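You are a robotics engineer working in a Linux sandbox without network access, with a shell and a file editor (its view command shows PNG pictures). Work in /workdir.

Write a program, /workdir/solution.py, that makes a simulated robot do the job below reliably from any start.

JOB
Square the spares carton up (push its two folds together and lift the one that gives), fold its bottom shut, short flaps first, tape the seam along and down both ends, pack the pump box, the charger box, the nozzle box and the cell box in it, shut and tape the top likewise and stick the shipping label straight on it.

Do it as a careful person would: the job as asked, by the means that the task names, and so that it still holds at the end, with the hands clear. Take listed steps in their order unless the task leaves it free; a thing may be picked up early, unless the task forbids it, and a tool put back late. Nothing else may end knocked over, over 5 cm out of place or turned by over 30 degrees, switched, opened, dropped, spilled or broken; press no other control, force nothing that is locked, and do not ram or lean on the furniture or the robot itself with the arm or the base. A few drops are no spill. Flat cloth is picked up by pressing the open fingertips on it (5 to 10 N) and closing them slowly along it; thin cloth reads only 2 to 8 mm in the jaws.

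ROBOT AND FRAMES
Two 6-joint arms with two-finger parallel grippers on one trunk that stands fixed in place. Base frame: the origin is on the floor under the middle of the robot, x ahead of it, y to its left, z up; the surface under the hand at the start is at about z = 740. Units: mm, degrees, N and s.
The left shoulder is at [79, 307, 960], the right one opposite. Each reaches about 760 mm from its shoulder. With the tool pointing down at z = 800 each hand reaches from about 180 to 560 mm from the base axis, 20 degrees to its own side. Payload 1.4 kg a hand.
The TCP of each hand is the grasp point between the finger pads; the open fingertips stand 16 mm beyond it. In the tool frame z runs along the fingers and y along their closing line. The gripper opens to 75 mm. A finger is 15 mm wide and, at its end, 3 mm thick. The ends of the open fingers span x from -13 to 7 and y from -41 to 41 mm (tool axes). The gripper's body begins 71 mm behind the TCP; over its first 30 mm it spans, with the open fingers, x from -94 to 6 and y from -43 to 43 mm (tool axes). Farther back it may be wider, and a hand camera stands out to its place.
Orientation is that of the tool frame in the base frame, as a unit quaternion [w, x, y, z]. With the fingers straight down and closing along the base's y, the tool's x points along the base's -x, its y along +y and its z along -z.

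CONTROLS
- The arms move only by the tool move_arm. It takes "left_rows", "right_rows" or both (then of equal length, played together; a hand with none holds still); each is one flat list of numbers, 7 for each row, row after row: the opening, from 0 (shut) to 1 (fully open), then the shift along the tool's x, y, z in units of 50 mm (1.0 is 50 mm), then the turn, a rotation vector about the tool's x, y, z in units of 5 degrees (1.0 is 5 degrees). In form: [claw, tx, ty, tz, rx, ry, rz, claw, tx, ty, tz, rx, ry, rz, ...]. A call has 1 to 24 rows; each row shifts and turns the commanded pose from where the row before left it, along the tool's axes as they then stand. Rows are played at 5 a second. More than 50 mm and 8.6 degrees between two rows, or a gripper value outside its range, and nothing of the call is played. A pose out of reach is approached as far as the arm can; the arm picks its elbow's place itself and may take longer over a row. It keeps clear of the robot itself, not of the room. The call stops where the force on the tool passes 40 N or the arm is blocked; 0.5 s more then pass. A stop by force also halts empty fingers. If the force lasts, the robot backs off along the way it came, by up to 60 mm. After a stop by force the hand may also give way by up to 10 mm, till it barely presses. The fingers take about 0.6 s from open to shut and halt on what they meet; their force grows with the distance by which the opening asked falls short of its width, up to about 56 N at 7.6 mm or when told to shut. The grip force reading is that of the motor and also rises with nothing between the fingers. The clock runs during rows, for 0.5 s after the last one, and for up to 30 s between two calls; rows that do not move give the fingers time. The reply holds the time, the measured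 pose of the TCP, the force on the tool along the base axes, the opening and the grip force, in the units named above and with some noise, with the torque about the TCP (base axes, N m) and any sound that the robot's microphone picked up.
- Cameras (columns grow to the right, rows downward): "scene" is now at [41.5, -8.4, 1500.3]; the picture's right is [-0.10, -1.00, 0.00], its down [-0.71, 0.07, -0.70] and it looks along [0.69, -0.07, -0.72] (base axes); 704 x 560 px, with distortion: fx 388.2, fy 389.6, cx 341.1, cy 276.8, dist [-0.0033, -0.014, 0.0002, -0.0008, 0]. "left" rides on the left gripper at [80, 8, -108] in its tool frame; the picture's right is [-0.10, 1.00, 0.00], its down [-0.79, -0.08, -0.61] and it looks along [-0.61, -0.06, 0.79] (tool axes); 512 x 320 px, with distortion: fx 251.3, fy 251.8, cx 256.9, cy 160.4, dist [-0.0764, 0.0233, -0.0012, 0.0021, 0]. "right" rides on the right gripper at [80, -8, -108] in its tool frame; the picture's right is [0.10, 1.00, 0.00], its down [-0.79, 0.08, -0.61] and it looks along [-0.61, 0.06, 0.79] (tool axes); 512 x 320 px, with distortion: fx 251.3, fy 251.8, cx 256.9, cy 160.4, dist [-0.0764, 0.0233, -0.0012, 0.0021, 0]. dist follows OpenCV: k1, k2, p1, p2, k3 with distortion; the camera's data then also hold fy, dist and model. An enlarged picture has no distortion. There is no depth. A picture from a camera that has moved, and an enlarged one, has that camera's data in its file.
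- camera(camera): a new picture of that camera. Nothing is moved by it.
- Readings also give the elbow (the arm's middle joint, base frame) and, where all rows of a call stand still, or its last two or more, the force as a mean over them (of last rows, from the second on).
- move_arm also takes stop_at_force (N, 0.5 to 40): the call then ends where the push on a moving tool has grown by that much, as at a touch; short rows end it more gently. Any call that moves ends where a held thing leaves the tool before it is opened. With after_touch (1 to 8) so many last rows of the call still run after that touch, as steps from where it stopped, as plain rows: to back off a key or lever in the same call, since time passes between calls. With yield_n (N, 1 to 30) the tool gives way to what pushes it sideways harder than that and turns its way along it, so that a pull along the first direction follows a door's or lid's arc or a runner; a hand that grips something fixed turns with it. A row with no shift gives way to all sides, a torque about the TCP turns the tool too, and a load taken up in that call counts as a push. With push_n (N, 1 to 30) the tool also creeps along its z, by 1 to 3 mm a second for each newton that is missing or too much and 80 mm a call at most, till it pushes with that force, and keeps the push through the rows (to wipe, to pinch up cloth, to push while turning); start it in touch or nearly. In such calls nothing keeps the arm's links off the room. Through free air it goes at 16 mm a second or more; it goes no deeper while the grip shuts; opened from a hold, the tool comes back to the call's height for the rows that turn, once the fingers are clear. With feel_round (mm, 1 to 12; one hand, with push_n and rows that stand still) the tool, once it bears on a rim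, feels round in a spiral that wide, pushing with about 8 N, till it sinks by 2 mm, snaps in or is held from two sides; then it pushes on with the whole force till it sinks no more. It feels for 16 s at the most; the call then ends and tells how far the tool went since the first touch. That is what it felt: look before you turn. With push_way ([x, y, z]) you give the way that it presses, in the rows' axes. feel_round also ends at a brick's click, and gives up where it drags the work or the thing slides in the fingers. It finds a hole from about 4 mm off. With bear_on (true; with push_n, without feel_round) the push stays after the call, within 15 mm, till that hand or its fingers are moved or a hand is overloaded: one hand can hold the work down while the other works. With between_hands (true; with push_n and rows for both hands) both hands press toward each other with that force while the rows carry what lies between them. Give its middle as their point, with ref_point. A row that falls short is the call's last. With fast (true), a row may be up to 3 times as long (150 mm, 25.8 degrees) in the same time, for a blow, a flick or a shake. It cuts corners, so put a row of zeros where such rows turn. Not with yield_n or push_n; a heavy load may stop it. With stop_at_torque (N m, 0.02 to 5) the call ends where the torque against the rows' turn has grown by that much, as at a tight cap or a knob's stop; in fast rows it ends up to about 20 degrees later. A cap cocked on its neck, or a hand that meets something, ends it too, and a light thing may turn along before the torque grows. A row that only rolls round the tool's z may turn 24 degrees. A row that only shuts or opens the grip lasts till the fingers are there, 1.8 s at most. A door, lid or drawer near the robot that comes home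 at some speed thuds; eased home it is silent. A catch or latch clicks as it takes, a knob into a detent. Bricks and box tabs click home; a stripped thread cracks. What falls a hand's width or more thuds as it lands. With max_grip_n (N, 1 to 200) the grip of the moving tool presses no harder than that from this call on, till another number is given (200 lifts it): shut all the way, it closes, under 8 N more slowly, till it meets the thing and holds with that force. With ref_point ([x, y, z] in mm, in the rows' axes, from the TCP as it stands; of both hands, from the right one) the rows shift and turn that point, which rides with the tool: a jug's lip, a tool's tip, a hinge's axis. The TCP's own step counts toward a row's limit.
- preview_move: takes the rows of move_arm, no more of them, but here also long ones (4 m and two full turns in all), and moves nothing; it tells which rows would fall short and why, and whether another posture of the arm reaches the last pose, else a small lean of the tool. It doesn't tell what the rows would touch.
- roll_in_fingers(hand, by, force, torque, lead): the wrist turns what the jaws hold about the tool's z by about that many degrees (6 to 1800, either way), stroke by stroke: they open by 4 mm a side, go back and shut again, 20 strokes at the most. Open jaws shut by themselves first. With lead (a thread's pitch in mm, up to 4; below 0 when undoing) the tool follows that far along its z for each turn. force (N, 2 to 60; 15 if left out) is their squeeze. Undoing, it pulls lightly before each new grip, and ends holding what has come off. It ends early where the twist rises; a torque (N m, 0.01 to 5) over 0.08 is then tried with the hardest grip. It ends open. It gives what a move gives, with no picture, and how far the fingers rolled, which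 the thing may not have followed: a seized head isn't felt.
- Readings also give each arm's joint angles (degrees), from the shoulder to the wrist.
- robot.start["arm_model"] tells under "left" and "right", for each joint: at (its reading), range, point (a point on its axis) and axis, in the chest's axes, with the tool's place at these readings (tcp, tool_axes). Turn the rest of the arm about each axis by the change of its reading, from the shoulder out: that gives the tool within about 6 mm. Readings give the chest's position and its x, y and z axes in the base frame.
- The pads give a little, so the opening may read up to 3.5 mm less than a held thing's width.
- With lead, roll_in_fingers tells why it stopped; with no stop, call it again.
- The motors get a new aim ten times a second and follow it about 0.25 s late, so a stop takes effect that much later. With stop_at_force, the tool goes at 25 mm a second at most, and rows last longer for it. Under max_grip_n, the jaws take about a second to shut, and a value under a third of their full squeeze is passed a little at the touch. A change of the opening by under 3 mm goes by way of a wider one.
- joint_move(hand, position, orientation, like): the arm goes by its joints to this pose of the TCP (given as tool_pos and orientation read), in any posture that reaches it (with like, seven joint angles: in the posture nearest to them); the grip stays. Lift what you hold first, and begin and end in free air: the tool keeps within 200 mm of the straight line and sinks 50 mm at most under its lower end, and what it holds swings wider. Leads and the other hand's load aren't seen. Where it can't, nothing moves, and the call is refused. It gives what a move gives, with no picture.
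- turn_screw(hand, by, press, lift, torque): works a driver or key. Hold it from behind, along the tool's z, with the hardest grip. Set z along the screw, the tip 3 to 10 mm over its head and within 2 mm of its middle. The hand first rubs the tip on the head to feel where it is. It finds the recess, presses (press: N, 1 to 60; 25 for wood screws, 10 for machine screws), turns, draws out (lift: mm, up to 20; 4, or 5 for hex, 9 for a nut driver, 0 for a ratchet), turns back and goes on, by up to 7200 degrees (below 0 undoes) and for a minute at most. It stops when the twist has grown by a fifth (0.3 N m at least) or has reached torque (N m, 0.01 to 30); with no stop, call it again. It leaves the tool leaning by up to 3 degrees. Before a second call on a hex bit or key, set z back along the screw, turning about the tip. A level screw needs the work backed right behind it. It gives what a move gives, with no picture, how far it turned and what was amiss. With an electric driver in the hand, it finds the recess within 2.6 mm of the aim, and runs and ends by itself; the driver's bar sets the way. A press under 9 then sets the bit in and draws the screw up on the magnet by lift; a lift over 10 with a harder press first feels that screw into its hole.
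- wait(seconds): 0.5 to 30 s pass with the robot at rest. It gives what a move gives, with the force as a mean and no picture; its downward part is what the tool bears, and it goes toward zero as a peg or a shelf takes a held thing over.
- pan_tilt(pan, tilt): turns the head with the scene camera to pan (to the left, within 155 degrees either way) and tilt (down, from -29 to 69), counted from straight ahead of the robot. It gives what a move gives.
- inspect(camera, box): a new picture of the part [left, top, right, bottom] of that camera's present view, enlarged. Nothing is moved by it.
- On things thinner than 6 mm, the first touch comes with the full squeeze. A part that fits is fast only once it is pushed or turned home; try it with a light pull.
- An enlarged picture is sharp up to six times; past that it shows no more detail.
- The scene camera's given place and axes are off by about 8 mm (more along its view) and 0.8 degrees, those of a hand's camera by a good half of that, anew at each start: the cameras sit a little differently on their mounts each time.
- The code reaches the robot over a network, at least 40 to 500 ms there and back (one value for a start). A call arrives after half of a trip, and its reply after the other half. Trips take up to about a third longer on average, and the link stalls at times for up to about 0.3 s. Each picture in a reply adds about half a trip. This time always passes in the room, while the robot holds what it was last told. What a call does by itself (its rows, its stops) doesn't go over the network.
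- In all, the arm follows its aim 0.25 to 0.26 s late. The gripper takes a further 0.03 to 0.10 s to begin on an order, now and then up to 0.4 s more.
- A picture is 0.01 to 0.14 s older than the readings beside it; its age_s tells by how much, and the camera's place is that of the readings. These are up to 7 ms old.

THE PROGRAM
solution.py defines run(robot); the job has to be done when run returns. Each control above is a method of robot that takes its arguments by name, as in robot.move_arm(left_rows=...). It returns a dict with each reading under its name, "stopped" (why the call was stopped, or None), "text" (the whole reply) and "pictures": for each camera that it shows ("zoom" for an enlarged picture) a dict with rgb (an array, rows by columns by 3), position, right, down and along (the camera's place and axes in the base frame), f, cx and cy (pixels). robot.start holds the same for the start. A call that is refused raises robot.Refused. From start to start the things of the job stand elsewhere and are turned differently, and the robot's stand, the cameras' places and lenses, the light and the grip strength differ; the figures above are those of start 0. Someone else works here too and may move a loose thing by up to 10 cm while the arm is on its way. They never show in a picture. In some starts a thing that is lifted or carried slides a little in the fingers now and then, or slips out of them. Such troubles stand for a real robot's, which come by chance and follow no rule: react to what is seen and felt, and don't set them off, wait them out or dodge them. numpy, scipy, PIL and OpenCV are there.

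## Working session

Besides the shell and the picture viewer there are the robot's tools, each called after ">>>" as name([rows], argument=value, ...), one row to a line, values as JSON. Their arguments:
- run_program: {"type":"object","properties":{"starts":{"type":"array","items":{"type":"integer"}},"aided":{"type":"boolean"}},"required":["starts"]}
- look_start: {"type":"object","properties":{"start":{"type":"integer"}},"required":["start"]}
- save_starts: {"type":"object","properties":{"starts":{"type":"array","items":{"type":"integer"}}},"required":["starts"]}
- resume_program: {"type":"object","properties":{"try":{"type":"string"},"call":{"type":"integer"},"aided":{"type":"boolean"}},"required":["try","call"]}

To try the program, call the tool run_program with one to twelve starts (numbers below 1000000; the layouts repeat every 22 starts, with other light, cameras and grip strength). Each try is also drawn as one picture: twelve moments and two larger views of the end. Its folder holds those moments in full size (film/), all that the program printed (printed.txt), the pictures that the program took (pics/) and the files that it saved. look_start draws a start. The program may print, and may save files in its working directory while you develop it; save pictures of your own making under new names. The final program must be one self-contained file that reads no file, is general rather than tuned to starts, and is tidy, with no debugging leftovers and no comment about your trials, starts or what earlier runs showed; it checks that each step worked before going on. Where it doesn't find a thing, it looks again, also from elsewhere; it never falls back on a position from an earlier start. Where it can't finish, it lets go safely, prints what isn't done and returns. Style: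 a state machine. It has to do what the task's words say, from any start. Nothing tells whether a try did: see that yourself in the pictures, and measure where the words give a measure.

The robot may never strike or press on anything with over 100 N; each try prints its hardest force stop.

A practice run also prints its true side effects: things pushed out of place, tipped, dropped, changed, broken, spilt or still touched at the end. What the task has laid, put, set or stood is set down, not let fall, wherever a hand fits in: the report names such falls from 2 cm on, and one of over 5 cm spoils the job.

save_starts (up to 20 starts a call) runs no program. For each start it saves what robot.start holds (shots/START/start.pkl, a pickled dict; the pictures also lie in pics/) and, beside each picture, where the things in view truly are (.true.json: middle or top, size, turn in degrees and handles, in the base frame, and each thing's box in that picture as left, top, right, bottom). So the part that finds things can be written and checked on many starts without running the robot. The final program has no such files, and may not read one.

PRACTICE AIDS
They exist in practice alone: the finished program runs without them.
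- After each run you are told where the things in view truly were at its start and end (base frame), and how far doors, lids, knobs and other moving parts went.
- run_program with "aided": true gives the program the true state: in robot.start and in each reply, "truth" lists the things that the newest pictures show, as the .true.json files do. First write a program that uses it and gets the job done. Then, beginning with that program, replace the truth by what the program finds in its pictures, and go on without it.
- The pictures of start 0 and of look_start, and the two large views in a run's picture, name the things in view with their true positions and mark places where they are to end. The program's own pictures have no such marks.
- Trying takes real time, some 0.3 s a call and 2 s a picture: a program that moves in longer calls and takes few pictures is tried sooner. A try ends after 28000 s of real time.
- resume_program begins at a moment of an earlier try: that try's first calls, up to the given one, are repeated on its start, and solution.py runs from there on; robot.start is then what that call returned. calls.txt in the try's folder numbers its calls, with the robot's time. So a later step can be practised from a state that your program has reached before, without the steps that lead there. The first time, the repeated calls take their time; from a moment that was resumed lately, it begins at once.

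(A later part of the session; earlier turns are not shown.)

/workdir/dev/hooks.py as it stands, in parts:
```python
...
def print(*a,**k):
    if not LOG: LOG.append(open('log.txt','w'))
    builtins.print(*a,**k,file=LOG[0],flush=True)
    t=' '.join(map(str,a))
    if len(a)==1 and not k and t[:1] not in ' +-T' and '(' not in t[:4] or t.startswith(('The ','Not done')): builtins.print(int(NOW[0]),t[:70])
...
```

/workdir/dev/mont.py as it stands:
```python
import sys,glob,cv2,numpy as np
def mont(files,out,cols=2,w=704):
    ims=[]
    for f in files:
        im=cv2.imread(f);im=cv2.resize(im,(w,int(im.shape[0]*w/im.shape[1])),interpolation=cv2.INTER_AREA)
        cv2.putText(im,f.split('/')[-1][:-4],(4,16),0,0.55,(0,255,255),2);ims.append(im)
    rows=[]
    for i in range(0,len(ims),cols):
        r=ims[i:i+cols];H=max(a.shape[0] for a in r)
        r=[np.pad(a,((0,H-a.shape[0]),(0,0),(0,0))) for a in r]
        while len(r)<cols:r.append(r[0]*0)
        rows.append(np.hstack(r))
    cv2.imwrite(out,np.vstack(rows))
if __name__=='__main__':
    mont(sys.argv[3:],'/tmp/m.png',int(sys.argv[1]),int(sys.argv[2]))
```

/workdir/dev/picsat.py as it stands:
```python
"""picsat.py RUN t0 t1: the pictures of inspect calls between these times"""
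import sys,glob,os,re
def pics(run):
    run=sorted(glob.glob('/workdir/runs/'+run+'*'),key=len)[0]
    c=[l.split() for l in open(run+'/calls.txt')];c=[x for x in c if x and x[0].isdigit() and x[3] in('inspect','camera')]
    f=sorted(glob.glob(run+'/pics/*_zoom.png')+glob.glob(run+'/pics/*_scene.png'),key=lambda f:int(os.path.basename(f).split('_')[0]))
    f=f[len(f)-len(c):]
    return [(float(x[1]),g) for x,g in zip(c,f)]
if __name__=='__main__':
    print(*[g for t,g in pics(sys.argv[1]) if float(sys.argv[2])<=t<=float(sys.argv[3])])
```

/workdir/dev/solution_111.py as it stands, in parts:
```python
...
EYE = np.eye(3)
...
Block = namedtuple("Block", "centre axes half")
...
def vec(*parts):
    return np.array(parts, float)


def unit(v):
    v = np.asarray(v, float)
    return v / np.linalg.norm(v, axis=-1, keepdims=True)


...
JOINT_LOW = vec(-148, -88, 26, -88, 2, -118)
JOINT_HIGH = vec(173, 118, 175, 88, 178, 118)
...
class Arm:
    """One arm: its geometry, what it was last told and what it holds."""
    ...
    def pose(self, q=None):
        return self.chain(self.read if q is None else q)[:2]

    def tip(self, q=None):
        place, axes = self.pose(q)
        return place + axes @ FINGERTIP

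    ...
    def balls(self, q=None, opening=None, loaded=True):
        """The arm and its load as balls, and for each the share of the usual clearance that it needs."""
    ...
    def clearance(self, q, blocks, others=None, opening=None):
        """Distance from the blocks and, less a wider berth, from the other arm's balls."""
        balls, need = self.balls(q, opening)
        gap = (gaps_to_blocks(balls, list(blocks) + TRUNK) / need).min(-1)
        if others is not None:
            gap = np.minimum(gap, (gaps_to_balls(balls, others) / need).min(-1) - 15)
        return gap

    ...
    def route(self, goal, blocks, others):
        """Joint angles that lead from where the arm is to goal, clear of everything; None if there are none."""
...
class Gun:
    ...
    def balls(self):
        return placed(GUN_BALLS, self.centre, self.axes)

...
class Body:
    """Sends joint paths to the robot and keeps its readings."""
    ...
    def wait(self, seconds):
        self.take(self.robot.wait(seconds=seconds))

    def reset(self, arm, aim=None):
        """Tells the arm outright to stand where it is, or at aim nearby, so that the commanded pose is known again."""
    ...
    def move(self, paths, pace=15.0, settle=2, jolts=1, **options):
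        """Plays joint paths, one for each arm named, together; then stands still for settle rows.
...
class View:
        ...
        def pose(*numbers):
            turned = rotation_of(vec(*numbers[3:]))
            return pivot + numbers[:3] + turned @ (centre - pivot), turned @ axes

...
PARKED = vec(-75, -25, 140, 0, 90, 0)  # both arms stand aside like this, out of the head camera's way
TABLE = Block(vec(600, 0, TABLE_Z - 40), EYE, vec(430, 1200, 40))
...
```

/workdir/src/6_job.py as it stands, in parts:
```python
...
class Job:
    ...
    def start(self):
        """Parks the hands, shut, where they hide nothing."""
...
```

View /tmp/m.png

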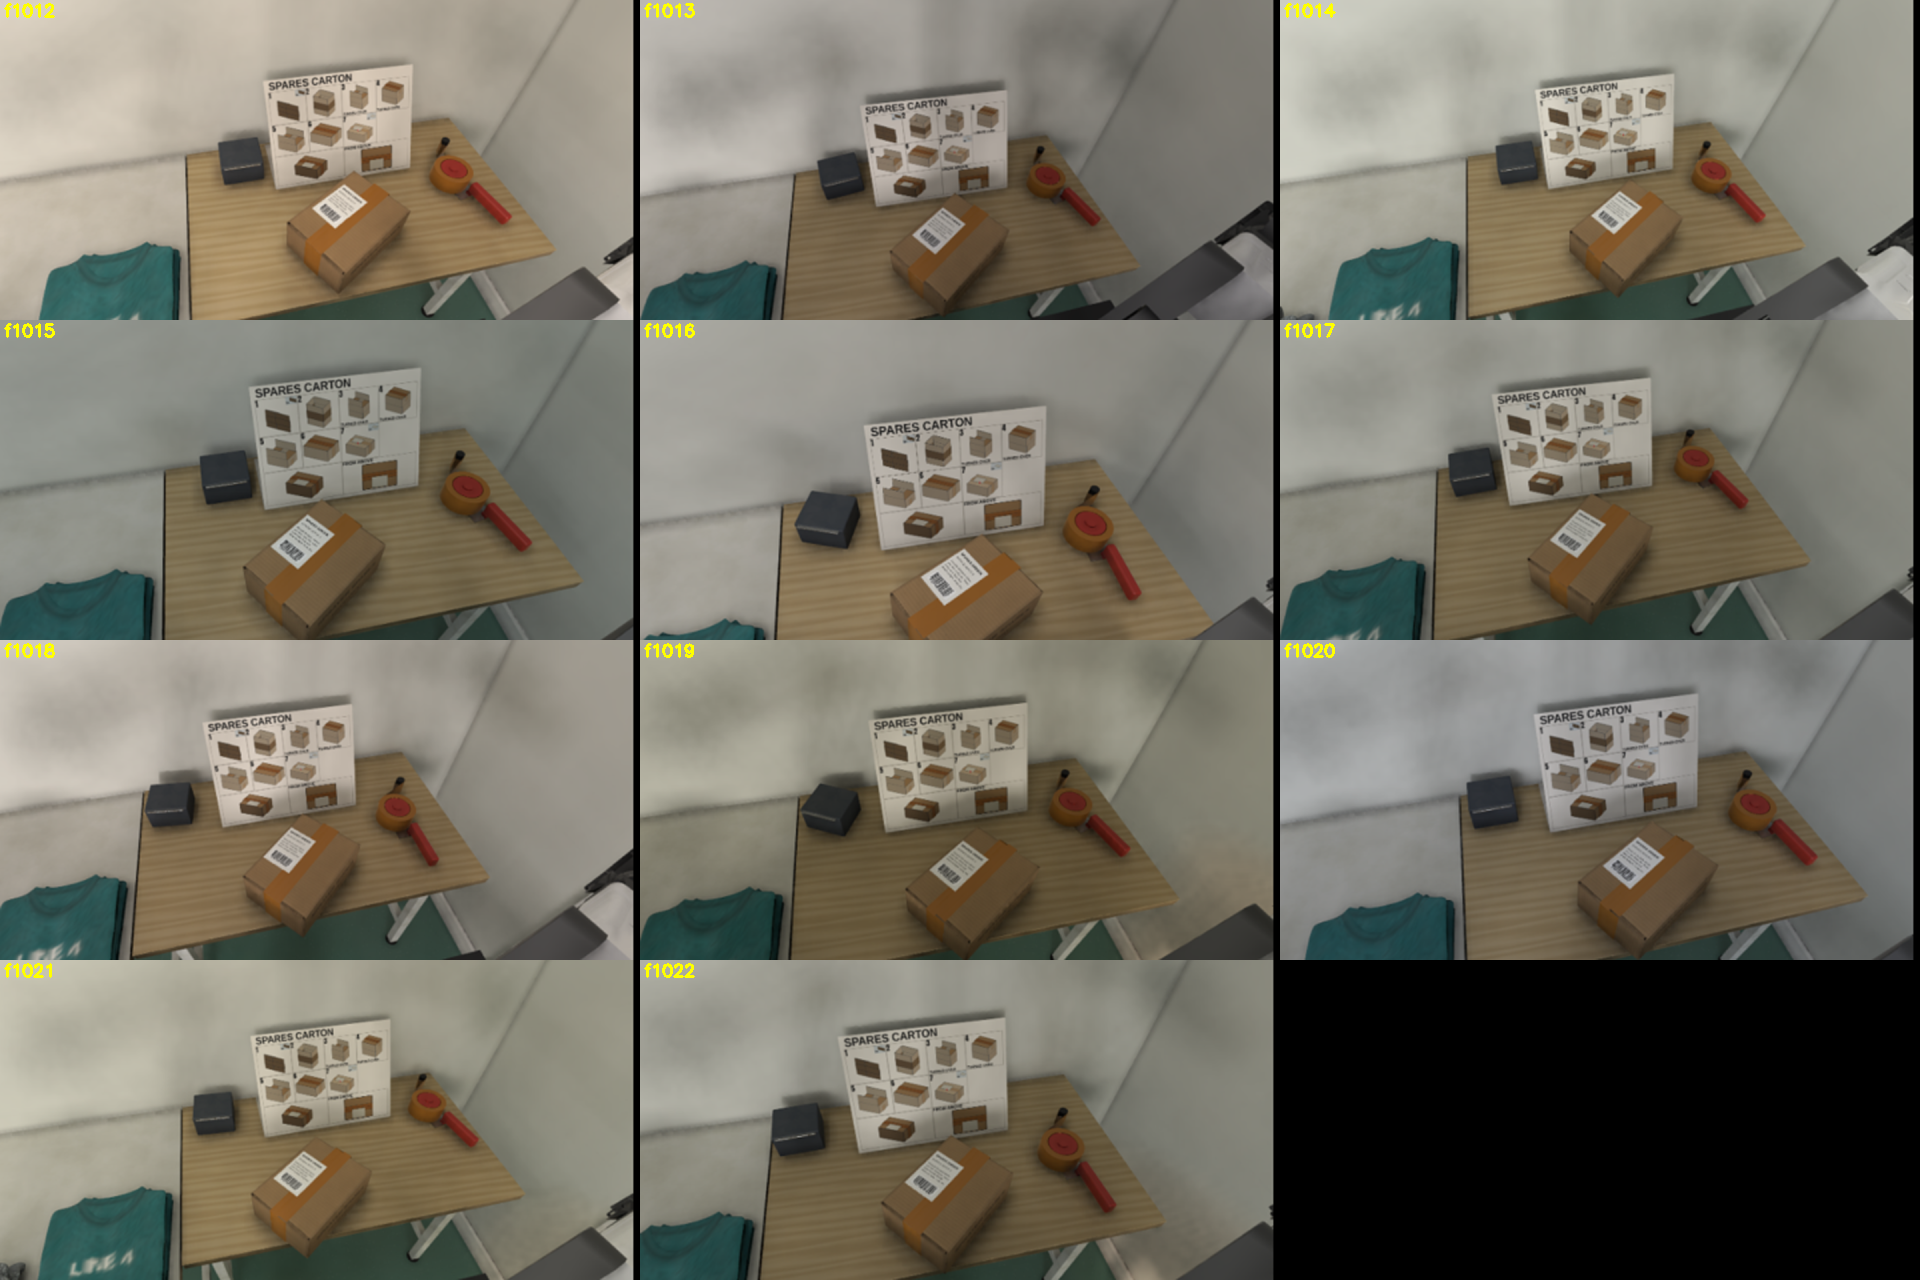

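```bash
cd /workdir; export OMP_NUM_THREADS=1 OPENBLAS_NUM_THREADS=1; python dev/picsat.py 111_start1009 855 916; python dev/mont.py 4 480 $(python dev/picsat.py 111_start1009 860 916); grep -n "" runs/109_start1009/calls.txt | sed -n 440,500p | cut -d: -f2 | tr '\n' ';'
```

```text
/workdir/runs/111_start1009/pics/493_zoom.png /workdir/runs/111_start1009/pics/494_zoom.png /workdir/runs/111_start1009/pics/495_zoom.png /workdir/runs/111_start1009/pics/496_zoom.png /workdir/runs/111_start1009/pics/497_zoom.png /workdir/runs/111_start1009/pics/499_zoom.png /workdir/runs/111_start1009/pics/505_zoom.png /workdir/runs/111_start1009/pics/511_zoom.png /workdir/runs/111_start1009/pics/512_zoom.png /workdir/runs/111_start1009/pics/517_zoom.png /workdir/runs/111_start1009/pics/523_zoom.png /workdir/runs/111_start1009/pics/524_zoom.png /workdir/runs/111_start1009/pics/529_zoom.png /workdir/runs/111_start1009/pics/530_zoom.png /workdir/runs/111_start1009/pics/531_zoom.png /workdir/runs/111_start1009/pics/532_zoom.png
440 824.5 s inspect;441 826.4 s move_arm;442 827.6 s move_arm;443 829.6 s move_arm;444 832.1 s move_arm;445 833.7 s move_arm;446 833.8 s inspect;447 837.5 s move_arm;448 839.3 s move_arm;449 841.1 s move_arm;450 845.2 s move_arm;451 845.3 s inspect;452 845.5 s inspect;453 849.5 s move_arm;454 849.6 s inspect;455 851.5 s move_arm;456 852.8 s move_arm;457 854.0 s move_arm;458 855.8 s move_arm;459 858.2 s move_arm;460 858.3 s inspect;461 858.5 s inspect;462 865.8 s move_arm;463 868.3 s move_arm;464 869.2 s joint_move;465 870.0 s joint_move;466 871.1 s wait;467 871.3 s inspect;468 877.5 s move_arm;469 879.5 s move_arm;470 879.6 s inspect;471 881.9 s move_arm;472 883.1 s move_arm;473 886.0 s move_arm;474 889.0 s move_arm;475 892.0 s move_arm;476 893.0 s move_arm;477 894.0 s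 move_arm;478 896.7 s move_arm;479 897.7 s move_arm;480 899.1 s move_arm;481 900.5 s move_arm;482 902.8 s move_arm;483 904.6 s move_arm;484 907.6 s move_arm;485 909.5 s move_arm;486 910.7 s move_arm;487 912.3 s move_arm;488 914.1 s move_arm;489 916.7 s move_arm;490 918.8 s move_arm;491 921.0 s move_arm;492 921.1 s inspect;493 923.4 s move_arm;494 927.3 s move_arm;495 929.3 s move_arm;496 931.7 s move_arm;497 934.3 s move_arm;498 937.5 s move_arm;499 940.2 s move_arm;500 941.8 s move_arm;
```

View /tmp/m.png

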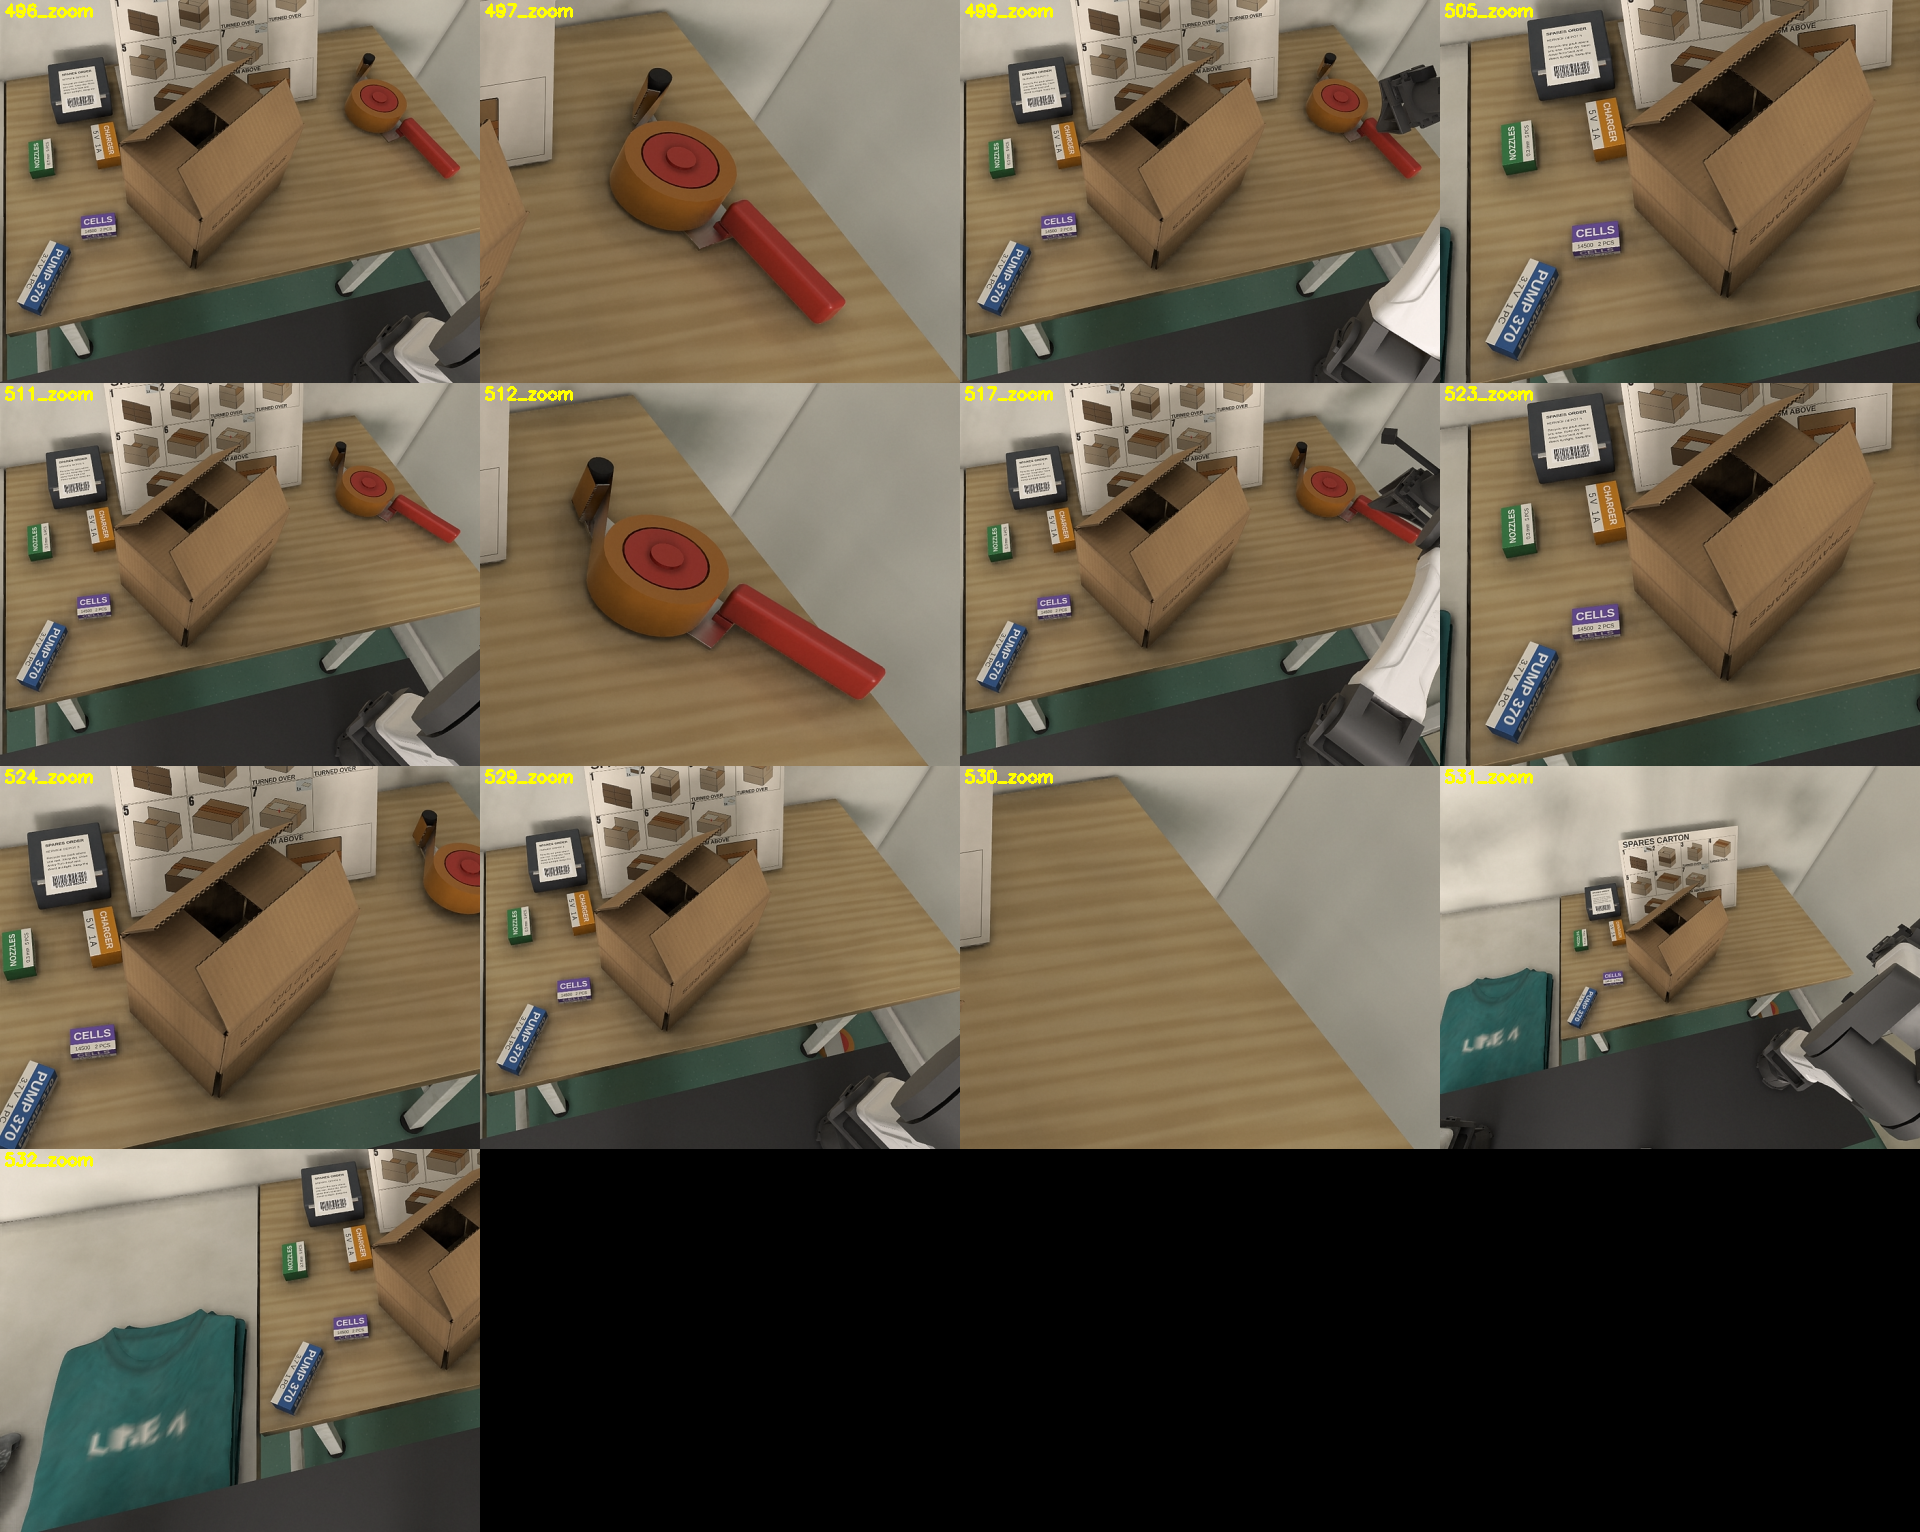

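```bash
cd /workdir; cat > solution.py <<'EOF'
def run(robot):
    for k, v in robot.start.items():
        if k not in ("pictures", "arm_model", "truth", "text"):
            print(k, v)
    print(robot.start.get("text", "")[:1500])
    robot.camera(camera="scene")
    robot.camera(camera="right")
EOF
```

```text
(no output)
```

>>> resume_program(try="111_start1009", call=475)

```text
start 1009: the program ran to its end; ended at 910 s after 2 calls; force stops 1, the hardest at 40 N; side effects: sp gun on the floor; picture: runs/112_start1009/film.png
truly, at the start (base frame, mm): spares carton middle [425.0, -200.0, 742.0], turned -90.0 degrees; pump box middle [318.0, 107.0, 757.0], turned 148.0 degrees; spares carton inside top [380.0, -200.0, 828.0], turned -90.0 degrees; charger box middle [556.0, -24.0, 757.0], turned -179.0 degrees; nozzle box middle [468.0, -1.0, 754.0], turned -90.0 degrees; cell box middle [390.0, 12.0, 751.0], turned -95.0 degrees; shipping label middle [665.0, 10.0, 815.0], turned -90.0 degrees; spares carton front bottom flap middle [331.0, -200.0, 742.0], turned to 0.0 degrees (shut 90.0, open 0.0); spares carton left bottom flap middle [335.0, -165.0, 749.0], turned to 0.0 degrees (shut 90.0, open 0.0); spares carton back bottom flap middle [331.0, -370.0, 752.0], turned to 0.0 degrees (shut 90.0, open 0.0); spares carton left wall middle [425.0, -165.0, 749.0], turned to 2.0 degrees (shut 90.0, open 0.0); spares carton back wall middle [425.0, -370.0, 752.0], turned to 178.0 degrees (shut 90.0, open 0.0); folded teal t-shirt middle [307.0, 346.0, 769.0], turned -89.0 degrees; folded teal t-shirt middle [315.0, 337.0, 749.0], turned -91.0 degrees; spares carton left top flap middle [515.0, -165.0, 749.0], turned to 0.0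 degrees (shut 90.0, open 0.0); spares carton front top flap middle [519.0, -200.0, 742.0], turned to 0.0 degrees (shut 90.0, open 0.0)
truly, at the end (base frame, mm): spares carton middle [348.0, -235.0, 876.0], turned -58.0 degrees; pump box middle [318.0, 107.0, 757.0], turned 148.0 degrees; spares carton inside top [421.0, -190.0, 921.0], turned -58.0 degrees; charger box middle [556.0, -24.0, 757.0], turned -179.0 degrees; nozzle box middle [553.0, 103.0, 754.0], turned 0.0 degrees; cell box middle [390.0, 12.0, 751.0], turned -95.0 degrees; shipping label middle [665.0, 10.0, 815.0], turned -90.0 degrees; spares carton right bottom flap middle [464.0, -258.0, 921.0], turned to 93.3 degrees (shut 90.0, open 0.0); folded teal t-shirt middle [307.0, 346.0, 769.0], turned -89.0 degrees; spares carton right top flap middle [486.0, -295.0, 787.0], turned to 0.0 degrees (shut 90.0, open 0.0); folded teal t-shirt middle [315.0, 337.0, 749.0], turned -91.0 degrees; spares carton front bottom flap middle [370.0, -221.0, 961.0], turned to 38.2 degrees (shut 90.0, open 0.0); carton leaflet middle [689.0, -285.0, 873.0], turned -90.0 degrees
truly, parts that move: spares carton front bottom flap turns from 90 (shut) to 0 (open) degrees: 0 at the start, 0 to 67.9 on the way, 38.2 at the end; spares carton left bottom flap turns from 90 (shut) to 0 (open) degrees: 0 at the start, 0 to 157.3 on the way, 93.4 at the end; spares carton back bottom flap turns from 90 (shut) to 0 (open) degrees: 0 at the start, 0 to 77.9 on the way, 40.5 at the end; spares carton left wall turns from 90 (shut) to 0 (open) degrees: 2 at the start, 2 to 135 on the way, 88.9 at the end; spares carton back wall turns from 90 (shut) to 0 (open) degrees: 178 at the start, 45 to 178 on the way, 91.1 at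 the end; spares carton left top flap turns from 90 (shut) to 0 (open) degrees: 0 at the start, 0 to 0 on the way, -0 at the end; spares carton front top flap turns from 90 (shut) to 0 (open) degrees: 0 at the start, -7.8 to 2.8 on the way, -0.5 at the end; spares carton back top flap turns from 90 (shut) to 0 (open) degrees: 0 at the start, -0.9 to 10.7 on the way, 2 at the end
stopped stopped in row 14 (right hand): the held thing left the tool; the commanded pose is now the measured one
t 909.6
left_tool_pos [151.0, 643.7, 1008.9]
left_orientation [0.427, -0.514, 0.668, 0.327]
left_contact_force [-0.7, -1.6, -0.3]
left_wrist_torque [0.01, 0.0, 0.03]
left_grip_width 0.0
left_grasp_force 39.4
left_joint angles [-75.2, -24.9, 0.0, 139.9, -0.1, 89.8, 0.1]
left_elbow [37.1, 212.1, 1199.0]
right_tool_pos [445.8, -665.8, 1029.9]
right_orientation [0.413, 0.515, 0.732, 0.167]
right_contact_force [-2.6, 6.7, -2.5]
right_wrist_torque [-0.16, 0.0, 0.0]
right_grip_width 0.0
right_grasp_force 39.3
right_joint angles [-55.0, 30.5, 0.0, 70.1, 35.0, 57.8, 28.7]
right_elbow [147.9, -426.1, 1188.2]
right joints allow a turn about the tool's z of [90.0, -150.0]
chest position [0.2, -0.0, 960.0]
chest axes [[1.0, 0.0, 0.0], [0.0, 1.0, 0.0], [0.0, 0.0, 1.0]]
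head pan, tilt [-11.9, 50.0]
heard thud, thud, thud
stops so far 6, the hardest at 40 N
stopped in row 14 (right hand) the held thing left the tool; the commanded pose is now the measured one
t: 909.6
left_tool_pos: [151.0, 643.7, 1008.9]
left_orientation: [0.427, -0.514, 0.668, 0.327]
left_contact_force: [-0.7, -1.6, -0.3]
left_wrist_torque: [0.01, 0.0, 0.03]
left_grip_width: 0.0
left_grasp_force: 39.4
left_joint angles: [-75.2, -24.9, 0.0, 139.9, -0.1, 89.8, 0.1]
left_elbow: [37.1, 212.1, 1199.0]
right_tool_pos: [445.8, -665.8, 1029.9]
right_orientation: [0.413, 0.515, 0.732, 0.167]
right_contact_force: [-2.6, 6.7, -2.5]
right_wrist_torque: [-0.16, 0.0, 0.0]
right_grip_width: 0.0
right_grasp_force: 39.3
right_joint angles: [-55.0, 30.5, 0.0, 70.1, 35.0, 57.8, 28.7]
right_elbow: [147.9, -426.1, 1188.2]
right joints allow a turn about the tool's z of: [90.0, -150.0]
chest position: [0.2, -0.0, 960.0]
chest axes: [[1.0, 0.0, 0.0], [0.0, 1.0, 0.0], [0.0, 0.0, 1.0]]
head pan, tilt: [-11.9, 50.0]
heard: thud, thud, thud
stops so far: 6, the hardest at 40 N
stopped in row 14 (right hand): the held thing left the tool; the commanded pose is now the measured one
```

```bash
cd /workdir; cp dev/solution_111.py solution.py; cmp solution.py dev/solution_111.py && echo restored; ls -d runs/112*; ls runs/112*/pics | tail -6
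```

```text
restored
runs/112_start1009
528_scene.json
528_scene.png
529_right.json
529_right.png
```

```bash
cd /workdir; python dev/mont.py 2 704 runs/112_start1009/pics/528_scene.png runs/112_start1009/pics/529_right.png
```

```text
(no output)
```

View /tmp/m.png

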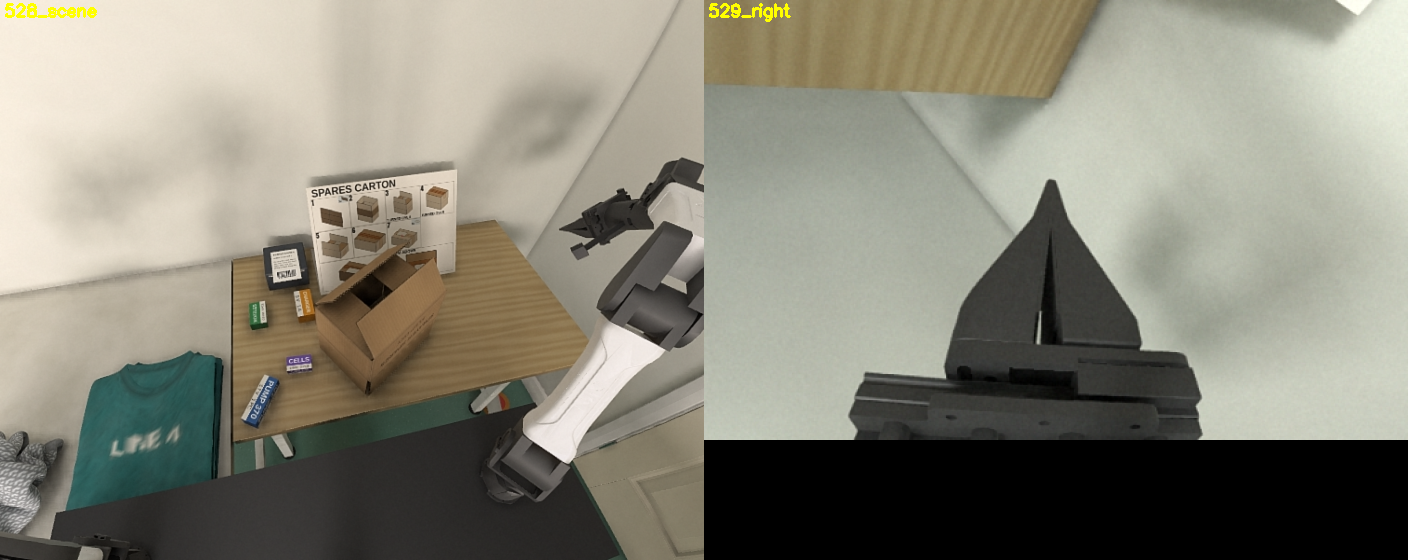

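```bash
cd /workdir; export OMP_NUM_THREADS=1 OPENBLAS_NUM_THREADS=1; tail -1 runs/111_start1013/calls.txt; cp dev/solution_111.py /tmp/look.py; cat >> /tmp/look.py <<'EOF'


def viewpoint(arm, blocks):
    target, facing = vec(447, -245, 792), vec(0.574, -0.819, 0)
    q = np.random.default_rng(0).uniform(JOINT_LOW + 8, JOINT_HIGH - 8, (1500000, 6))
    place, axes = arm.pose(q)
    to = target - (place + axes @ vec(80, -8, -108))
    far = np.linalg.norm(to, axis=1)
    aim = ((axes @ unit(vec(-0.7, 0.06, 0.7))) * to).sum(1) / far
    square = -to @ facing / far
    ok = (far > 200) & (far < 380) & (aim > 0.95) & (square > 0.6)
    q, square, far = q[ok], square[ok], far[ok]
    room = arm.clearance(q, blocks, opening=0) > 25
    room &= arm.tip(q)[:, 2] > 890
    return q[room][np.argsort(far[room] / 1000 - square[room])][:8]


BLOCKS = [TABLE, Block(vec(560, -200, 740), EYE, vec(330, 700, 110)), Block(vec(700, -170, 900), EYE, vec(110, 240, 170))]


def run(robot):
    reply = robot.wait(seconds=0.5)
    robot.start.update({k: v for k, v in reply.items() if k != "pictures"})
    body = Body(robot)
    arm = body.right
    arm.opening = 0.0
    body.reset(arm)
    for goal in viewpoint(arm, BLOCKS):
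        way = arm.route(goal, BLOCKS, body.left.balls()[0])
        if way is not None:
            body.move({arm: way}, pace=30.0)
            robot.camera(camera="right")
            robot.inspect(camera="right", box=[96, 0, 416, 240])
            print("looked")
            return
    print("no way")
EOF
python - <<'EOF'
exec(open('/tmp/look.py').read())
a=Arm('right');a.read=a.told=PARKED;a.width=0;l=Arm('left');l.read=PARKED
g=viewpoint(a,BLOCKS);print(len(g))
for q in g[:4]:
    p,R=a.pose(q);print(q.round(),(p+R@vec(80,-8,-108)).round(),a.tip(q).round(),a.route(q,BLOCKS,l.balls()[0]) is not None)
EOF
```

```text
1042 2064.3 s inspect
3
[-14.  33.  76.  76.  74. -89.] [ 430. -499.  991.] [ 442. -388.  897.] True
[-36.  52.  73.  78.  18.  86.] [ 487. -492. 1060.] [ 514. -399.  951.] True
[-24.  15. 105.  38.  69. -98.] [ 403. -557.  994.] [ 464. -457.  908.] True
```

```bash
cd /workdir; cp /tmp/look.py solution.py
```

```text
(no output)
```

>>> resume_program(try="111_start1013", call=1042)

```text
start 1013: the program ran to its end; ended at 2076 s after 5 calls; force stops 0; side effects: none; picture: runs/113_start1013/film.png
truly, at the start (base frame, mm): spares carton middle [366.0, -72.0, 742.0], turned -78.0 degrees; pump box middle [389.0, 134.0, 757.0], turned 94.0 degrees; spares carton inside top [322.0, -82.0, 828.0], turned -78.0 degrees; charger box middle [487.0, 114.0, 757.0], turned -169.0 degrees; nozzle box middle [482.0, 202.0, 754.0], turned 139.0 degrees; cell box middle [303.0, 222.0, 751.0], turned 156.0 degrees; shipping label middle [683.0, 115.0, 815.0], turned -83.0 degrees; spares carton left bottom flap middle [271.0, -57.0, 749.0], turned to 0.0 degrees (shut 90.0, open 0.0); spares carton front bottom flap middle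 [274.0, -92.0, 742.0], turned to 0.0 degrees (shut 90.0, open 0.0); spares carton left wall middle [358.0, -38.0, 749.0], turned to 2.0 degrees (shut 90.0, open 0.0); spares carton left top flap middle [446.0, -19.0, 749.0], turned to 0.0 degrees (shut 90.0, open 0.0); spares carton front top flap middle [458.0, -53.0, 742.0], turned to 0.0 degrees (shut 90.0, open 0.0); spares carton back bottom flap middle [310.0, -258.0, 752.0], turned to 0.0 degrees (shut 90.0, open 0.0); spares carton back wall middle [402.0, -238.0, 752.0], turned to 178.0 degrees (shut 90.0, open 0.0); spares carton back top flap middle [494.0, -219.0, 752.0], turned to 0.0 degrees (shut 90.0, open 0.0); folded teal t-shirt middle [307.0, 446.0, 769.0], turned -89.0 degrees
truly, at the end (base frame, mm): spares carton middle [449.0, -98.0, 792.0], turned -55.0 degrees; pump box middle [431.0, -110.0, 764.0], turned 125.0 degrees; spares carton inside top [378.0, -147.0, 748.0], turned -55.0 degrees; charger box middle [330.0, -180.0, 764.0], turned 125.0 degrees; nozzle box middle [382.0, -145.0, 757.0], turned -55.0 degrees; cell box middle [383.0, -147.0, 782.0], turned 126.0 degrees; shipping label middle [412.0, -127.0, 845.0], turned -145.0 degrees; spares carton right wall middle [447.0, -248.0, 792.0], turned to 89.6 degrees (shut 90.0, open 0.0); spares carton right top flap middle [422.0, -213.0, 838.0], turned to 91.7 degrees (shut 90.0, open 0.0); red tape gun middle [528.0, -531.0, 769.0], turned 14.0 degrees; spares carton right bottom flap middle [422.0, -213.0, 745.0], turned to 89.7 degrees (shut 90.0, open 0.0); spares carton back top flap middle [342.0, -173.0, 843.0], turned to 89.9 degrees (shut 90.0, open 0.0); spares carton back wall middle [307.0, -197.0, 792.0], turned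 to 90.4 degrees (shut 90.0, open 0.0); spares carton front top flap middle [413.0, -122.0, 843.0], turned to 90.2 degrees (shut 90.0, open 0.0); spares carton back bottom flap middle [342.0, -173.0, 742.0], turned to 90.0 degrees (shut 90.0, open 0.0); spares carton front bottom flap middle [413.0, -122.0, 742.0], turned to 90.0 degrees (shut 90.0, open 0.0)
truly, parts that move: spares carton left bottom flap turns from 90 (shut) to 0 (open) degrees: 0 at the start, 0 to 157.9 on the way, 89.7 at the end; spares carton front bottom flap turns from 90 (shut) to 0 (open) degrees: 0 at the start, 0 to 90.5 on the way, 90 at the end; spares carton left wall turns from 90 (shut) to 0 (open) degrees: 2 at the start, 2 to 135 on the way, 89.6 at the end; spares carton left top flap turns from 90 (shut) to 0 (open) degrees: 0 at the start, 0 to 149.5 on the way, 90 at the end; spares carton front top flap turns from 90 (shut) to 0 (open) degrees: 0 at the start, -0.2 to 90.3 on the way, 90.2 at the end; spares carton back bottom flap turns from 90 (shut) to 0 (open) degrees: 0 at the start, 0 to 90.5 on the way, 90 at the end; spares carton back wall turns from 90 (shut) to 0 (open) degrees: 178 at the start, 45 to 178 on the way, 90.4 at the end; spares carton back top flap turns from 90 (shut) to 0 (open) degrees: 0 at the start, -0.7 to 90.3 on the way, 89.9 at the end
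looked
```

```bash
cd /workdir; cp dev/solution_111.py solution.py; cmp solution.py runs/111_start1013/solution.py && echo "restored: same as run 111"; ls runs/113*/pics | sort -n | tail -4; python dev/mont.py 2 800 $(ls runs/113*/pics/*.png | awk -F/ '{print $NF" "$0}' | sort -n | tail -2 | cut -d' ' -f2)
```

```text
restored: same as run 111
1117_right.json
1117_right.png
1118_zoom.json
1118_zoom.png
```

View /tmp/m.png

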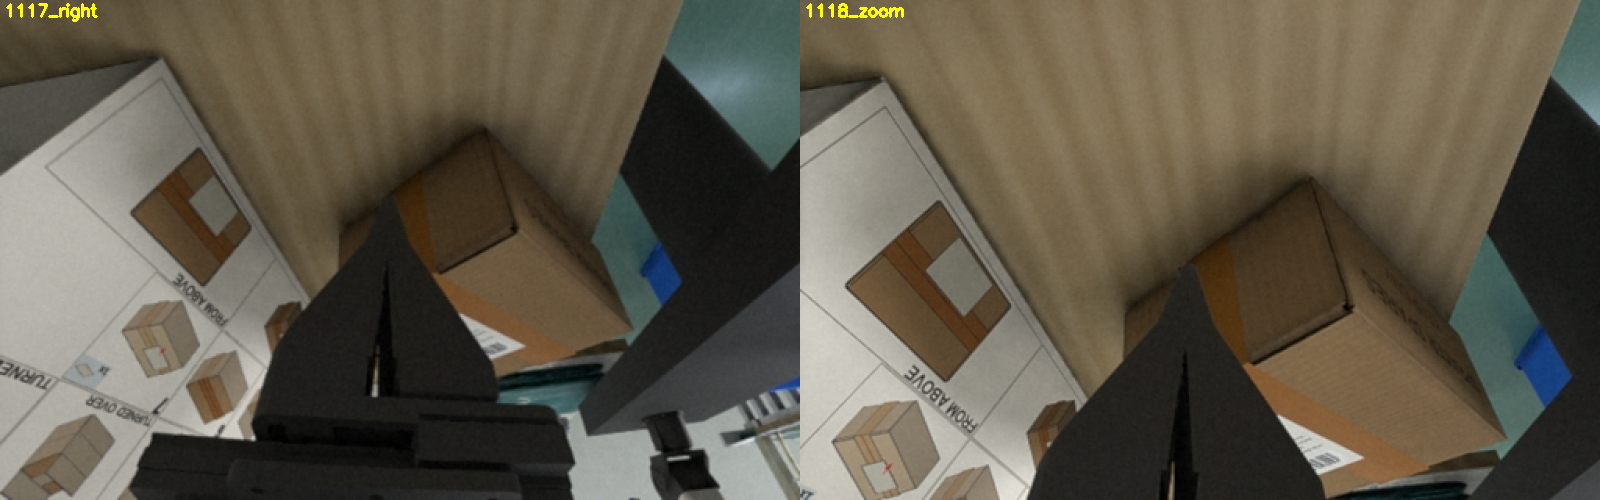

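```bash
cd /workdir; cmp solution.py runs/111_start1022/solution.py && echo identical; python -c "import solution; print(solution.run)"; grep -nE "open\(|pickle|truth|\.trace\(|\.note\(|viewpoint|imwrite|TODO|debug" solution.py; sed -n 1,22p solution.py; tail -4 solution.py
```

```text
identical
<function run at 0x7f1b20d24ae0>
1739:    def pop_open(self):
"""Squares the spares carton up, shuts and tapes its bottom, packs it, shuts and tapes its top, labels it.

The job is a state machine (class Job). Each state looks with the head camera, plans the hands' poses
against a model of the room, acts, and looks again to see whether the step worked.
Units: mm, degrees, N; base frame unless said otherwise.
"""
import copy
import itertools
import math
import re
from collections import Counter, namedtuple

import cv2
import numpy as np
from scipy.optimize import least_squares, minimize
from scipy.sparse.csgraph import dijkstra
from scipy.spatial.distance import cdist
from scipy.spatial.transform import Rotation

# ---------------------------------------------------------------------------------------------- geometry

EYE = np.eye(3)


def run(robot):
    Job(robot).run()
```

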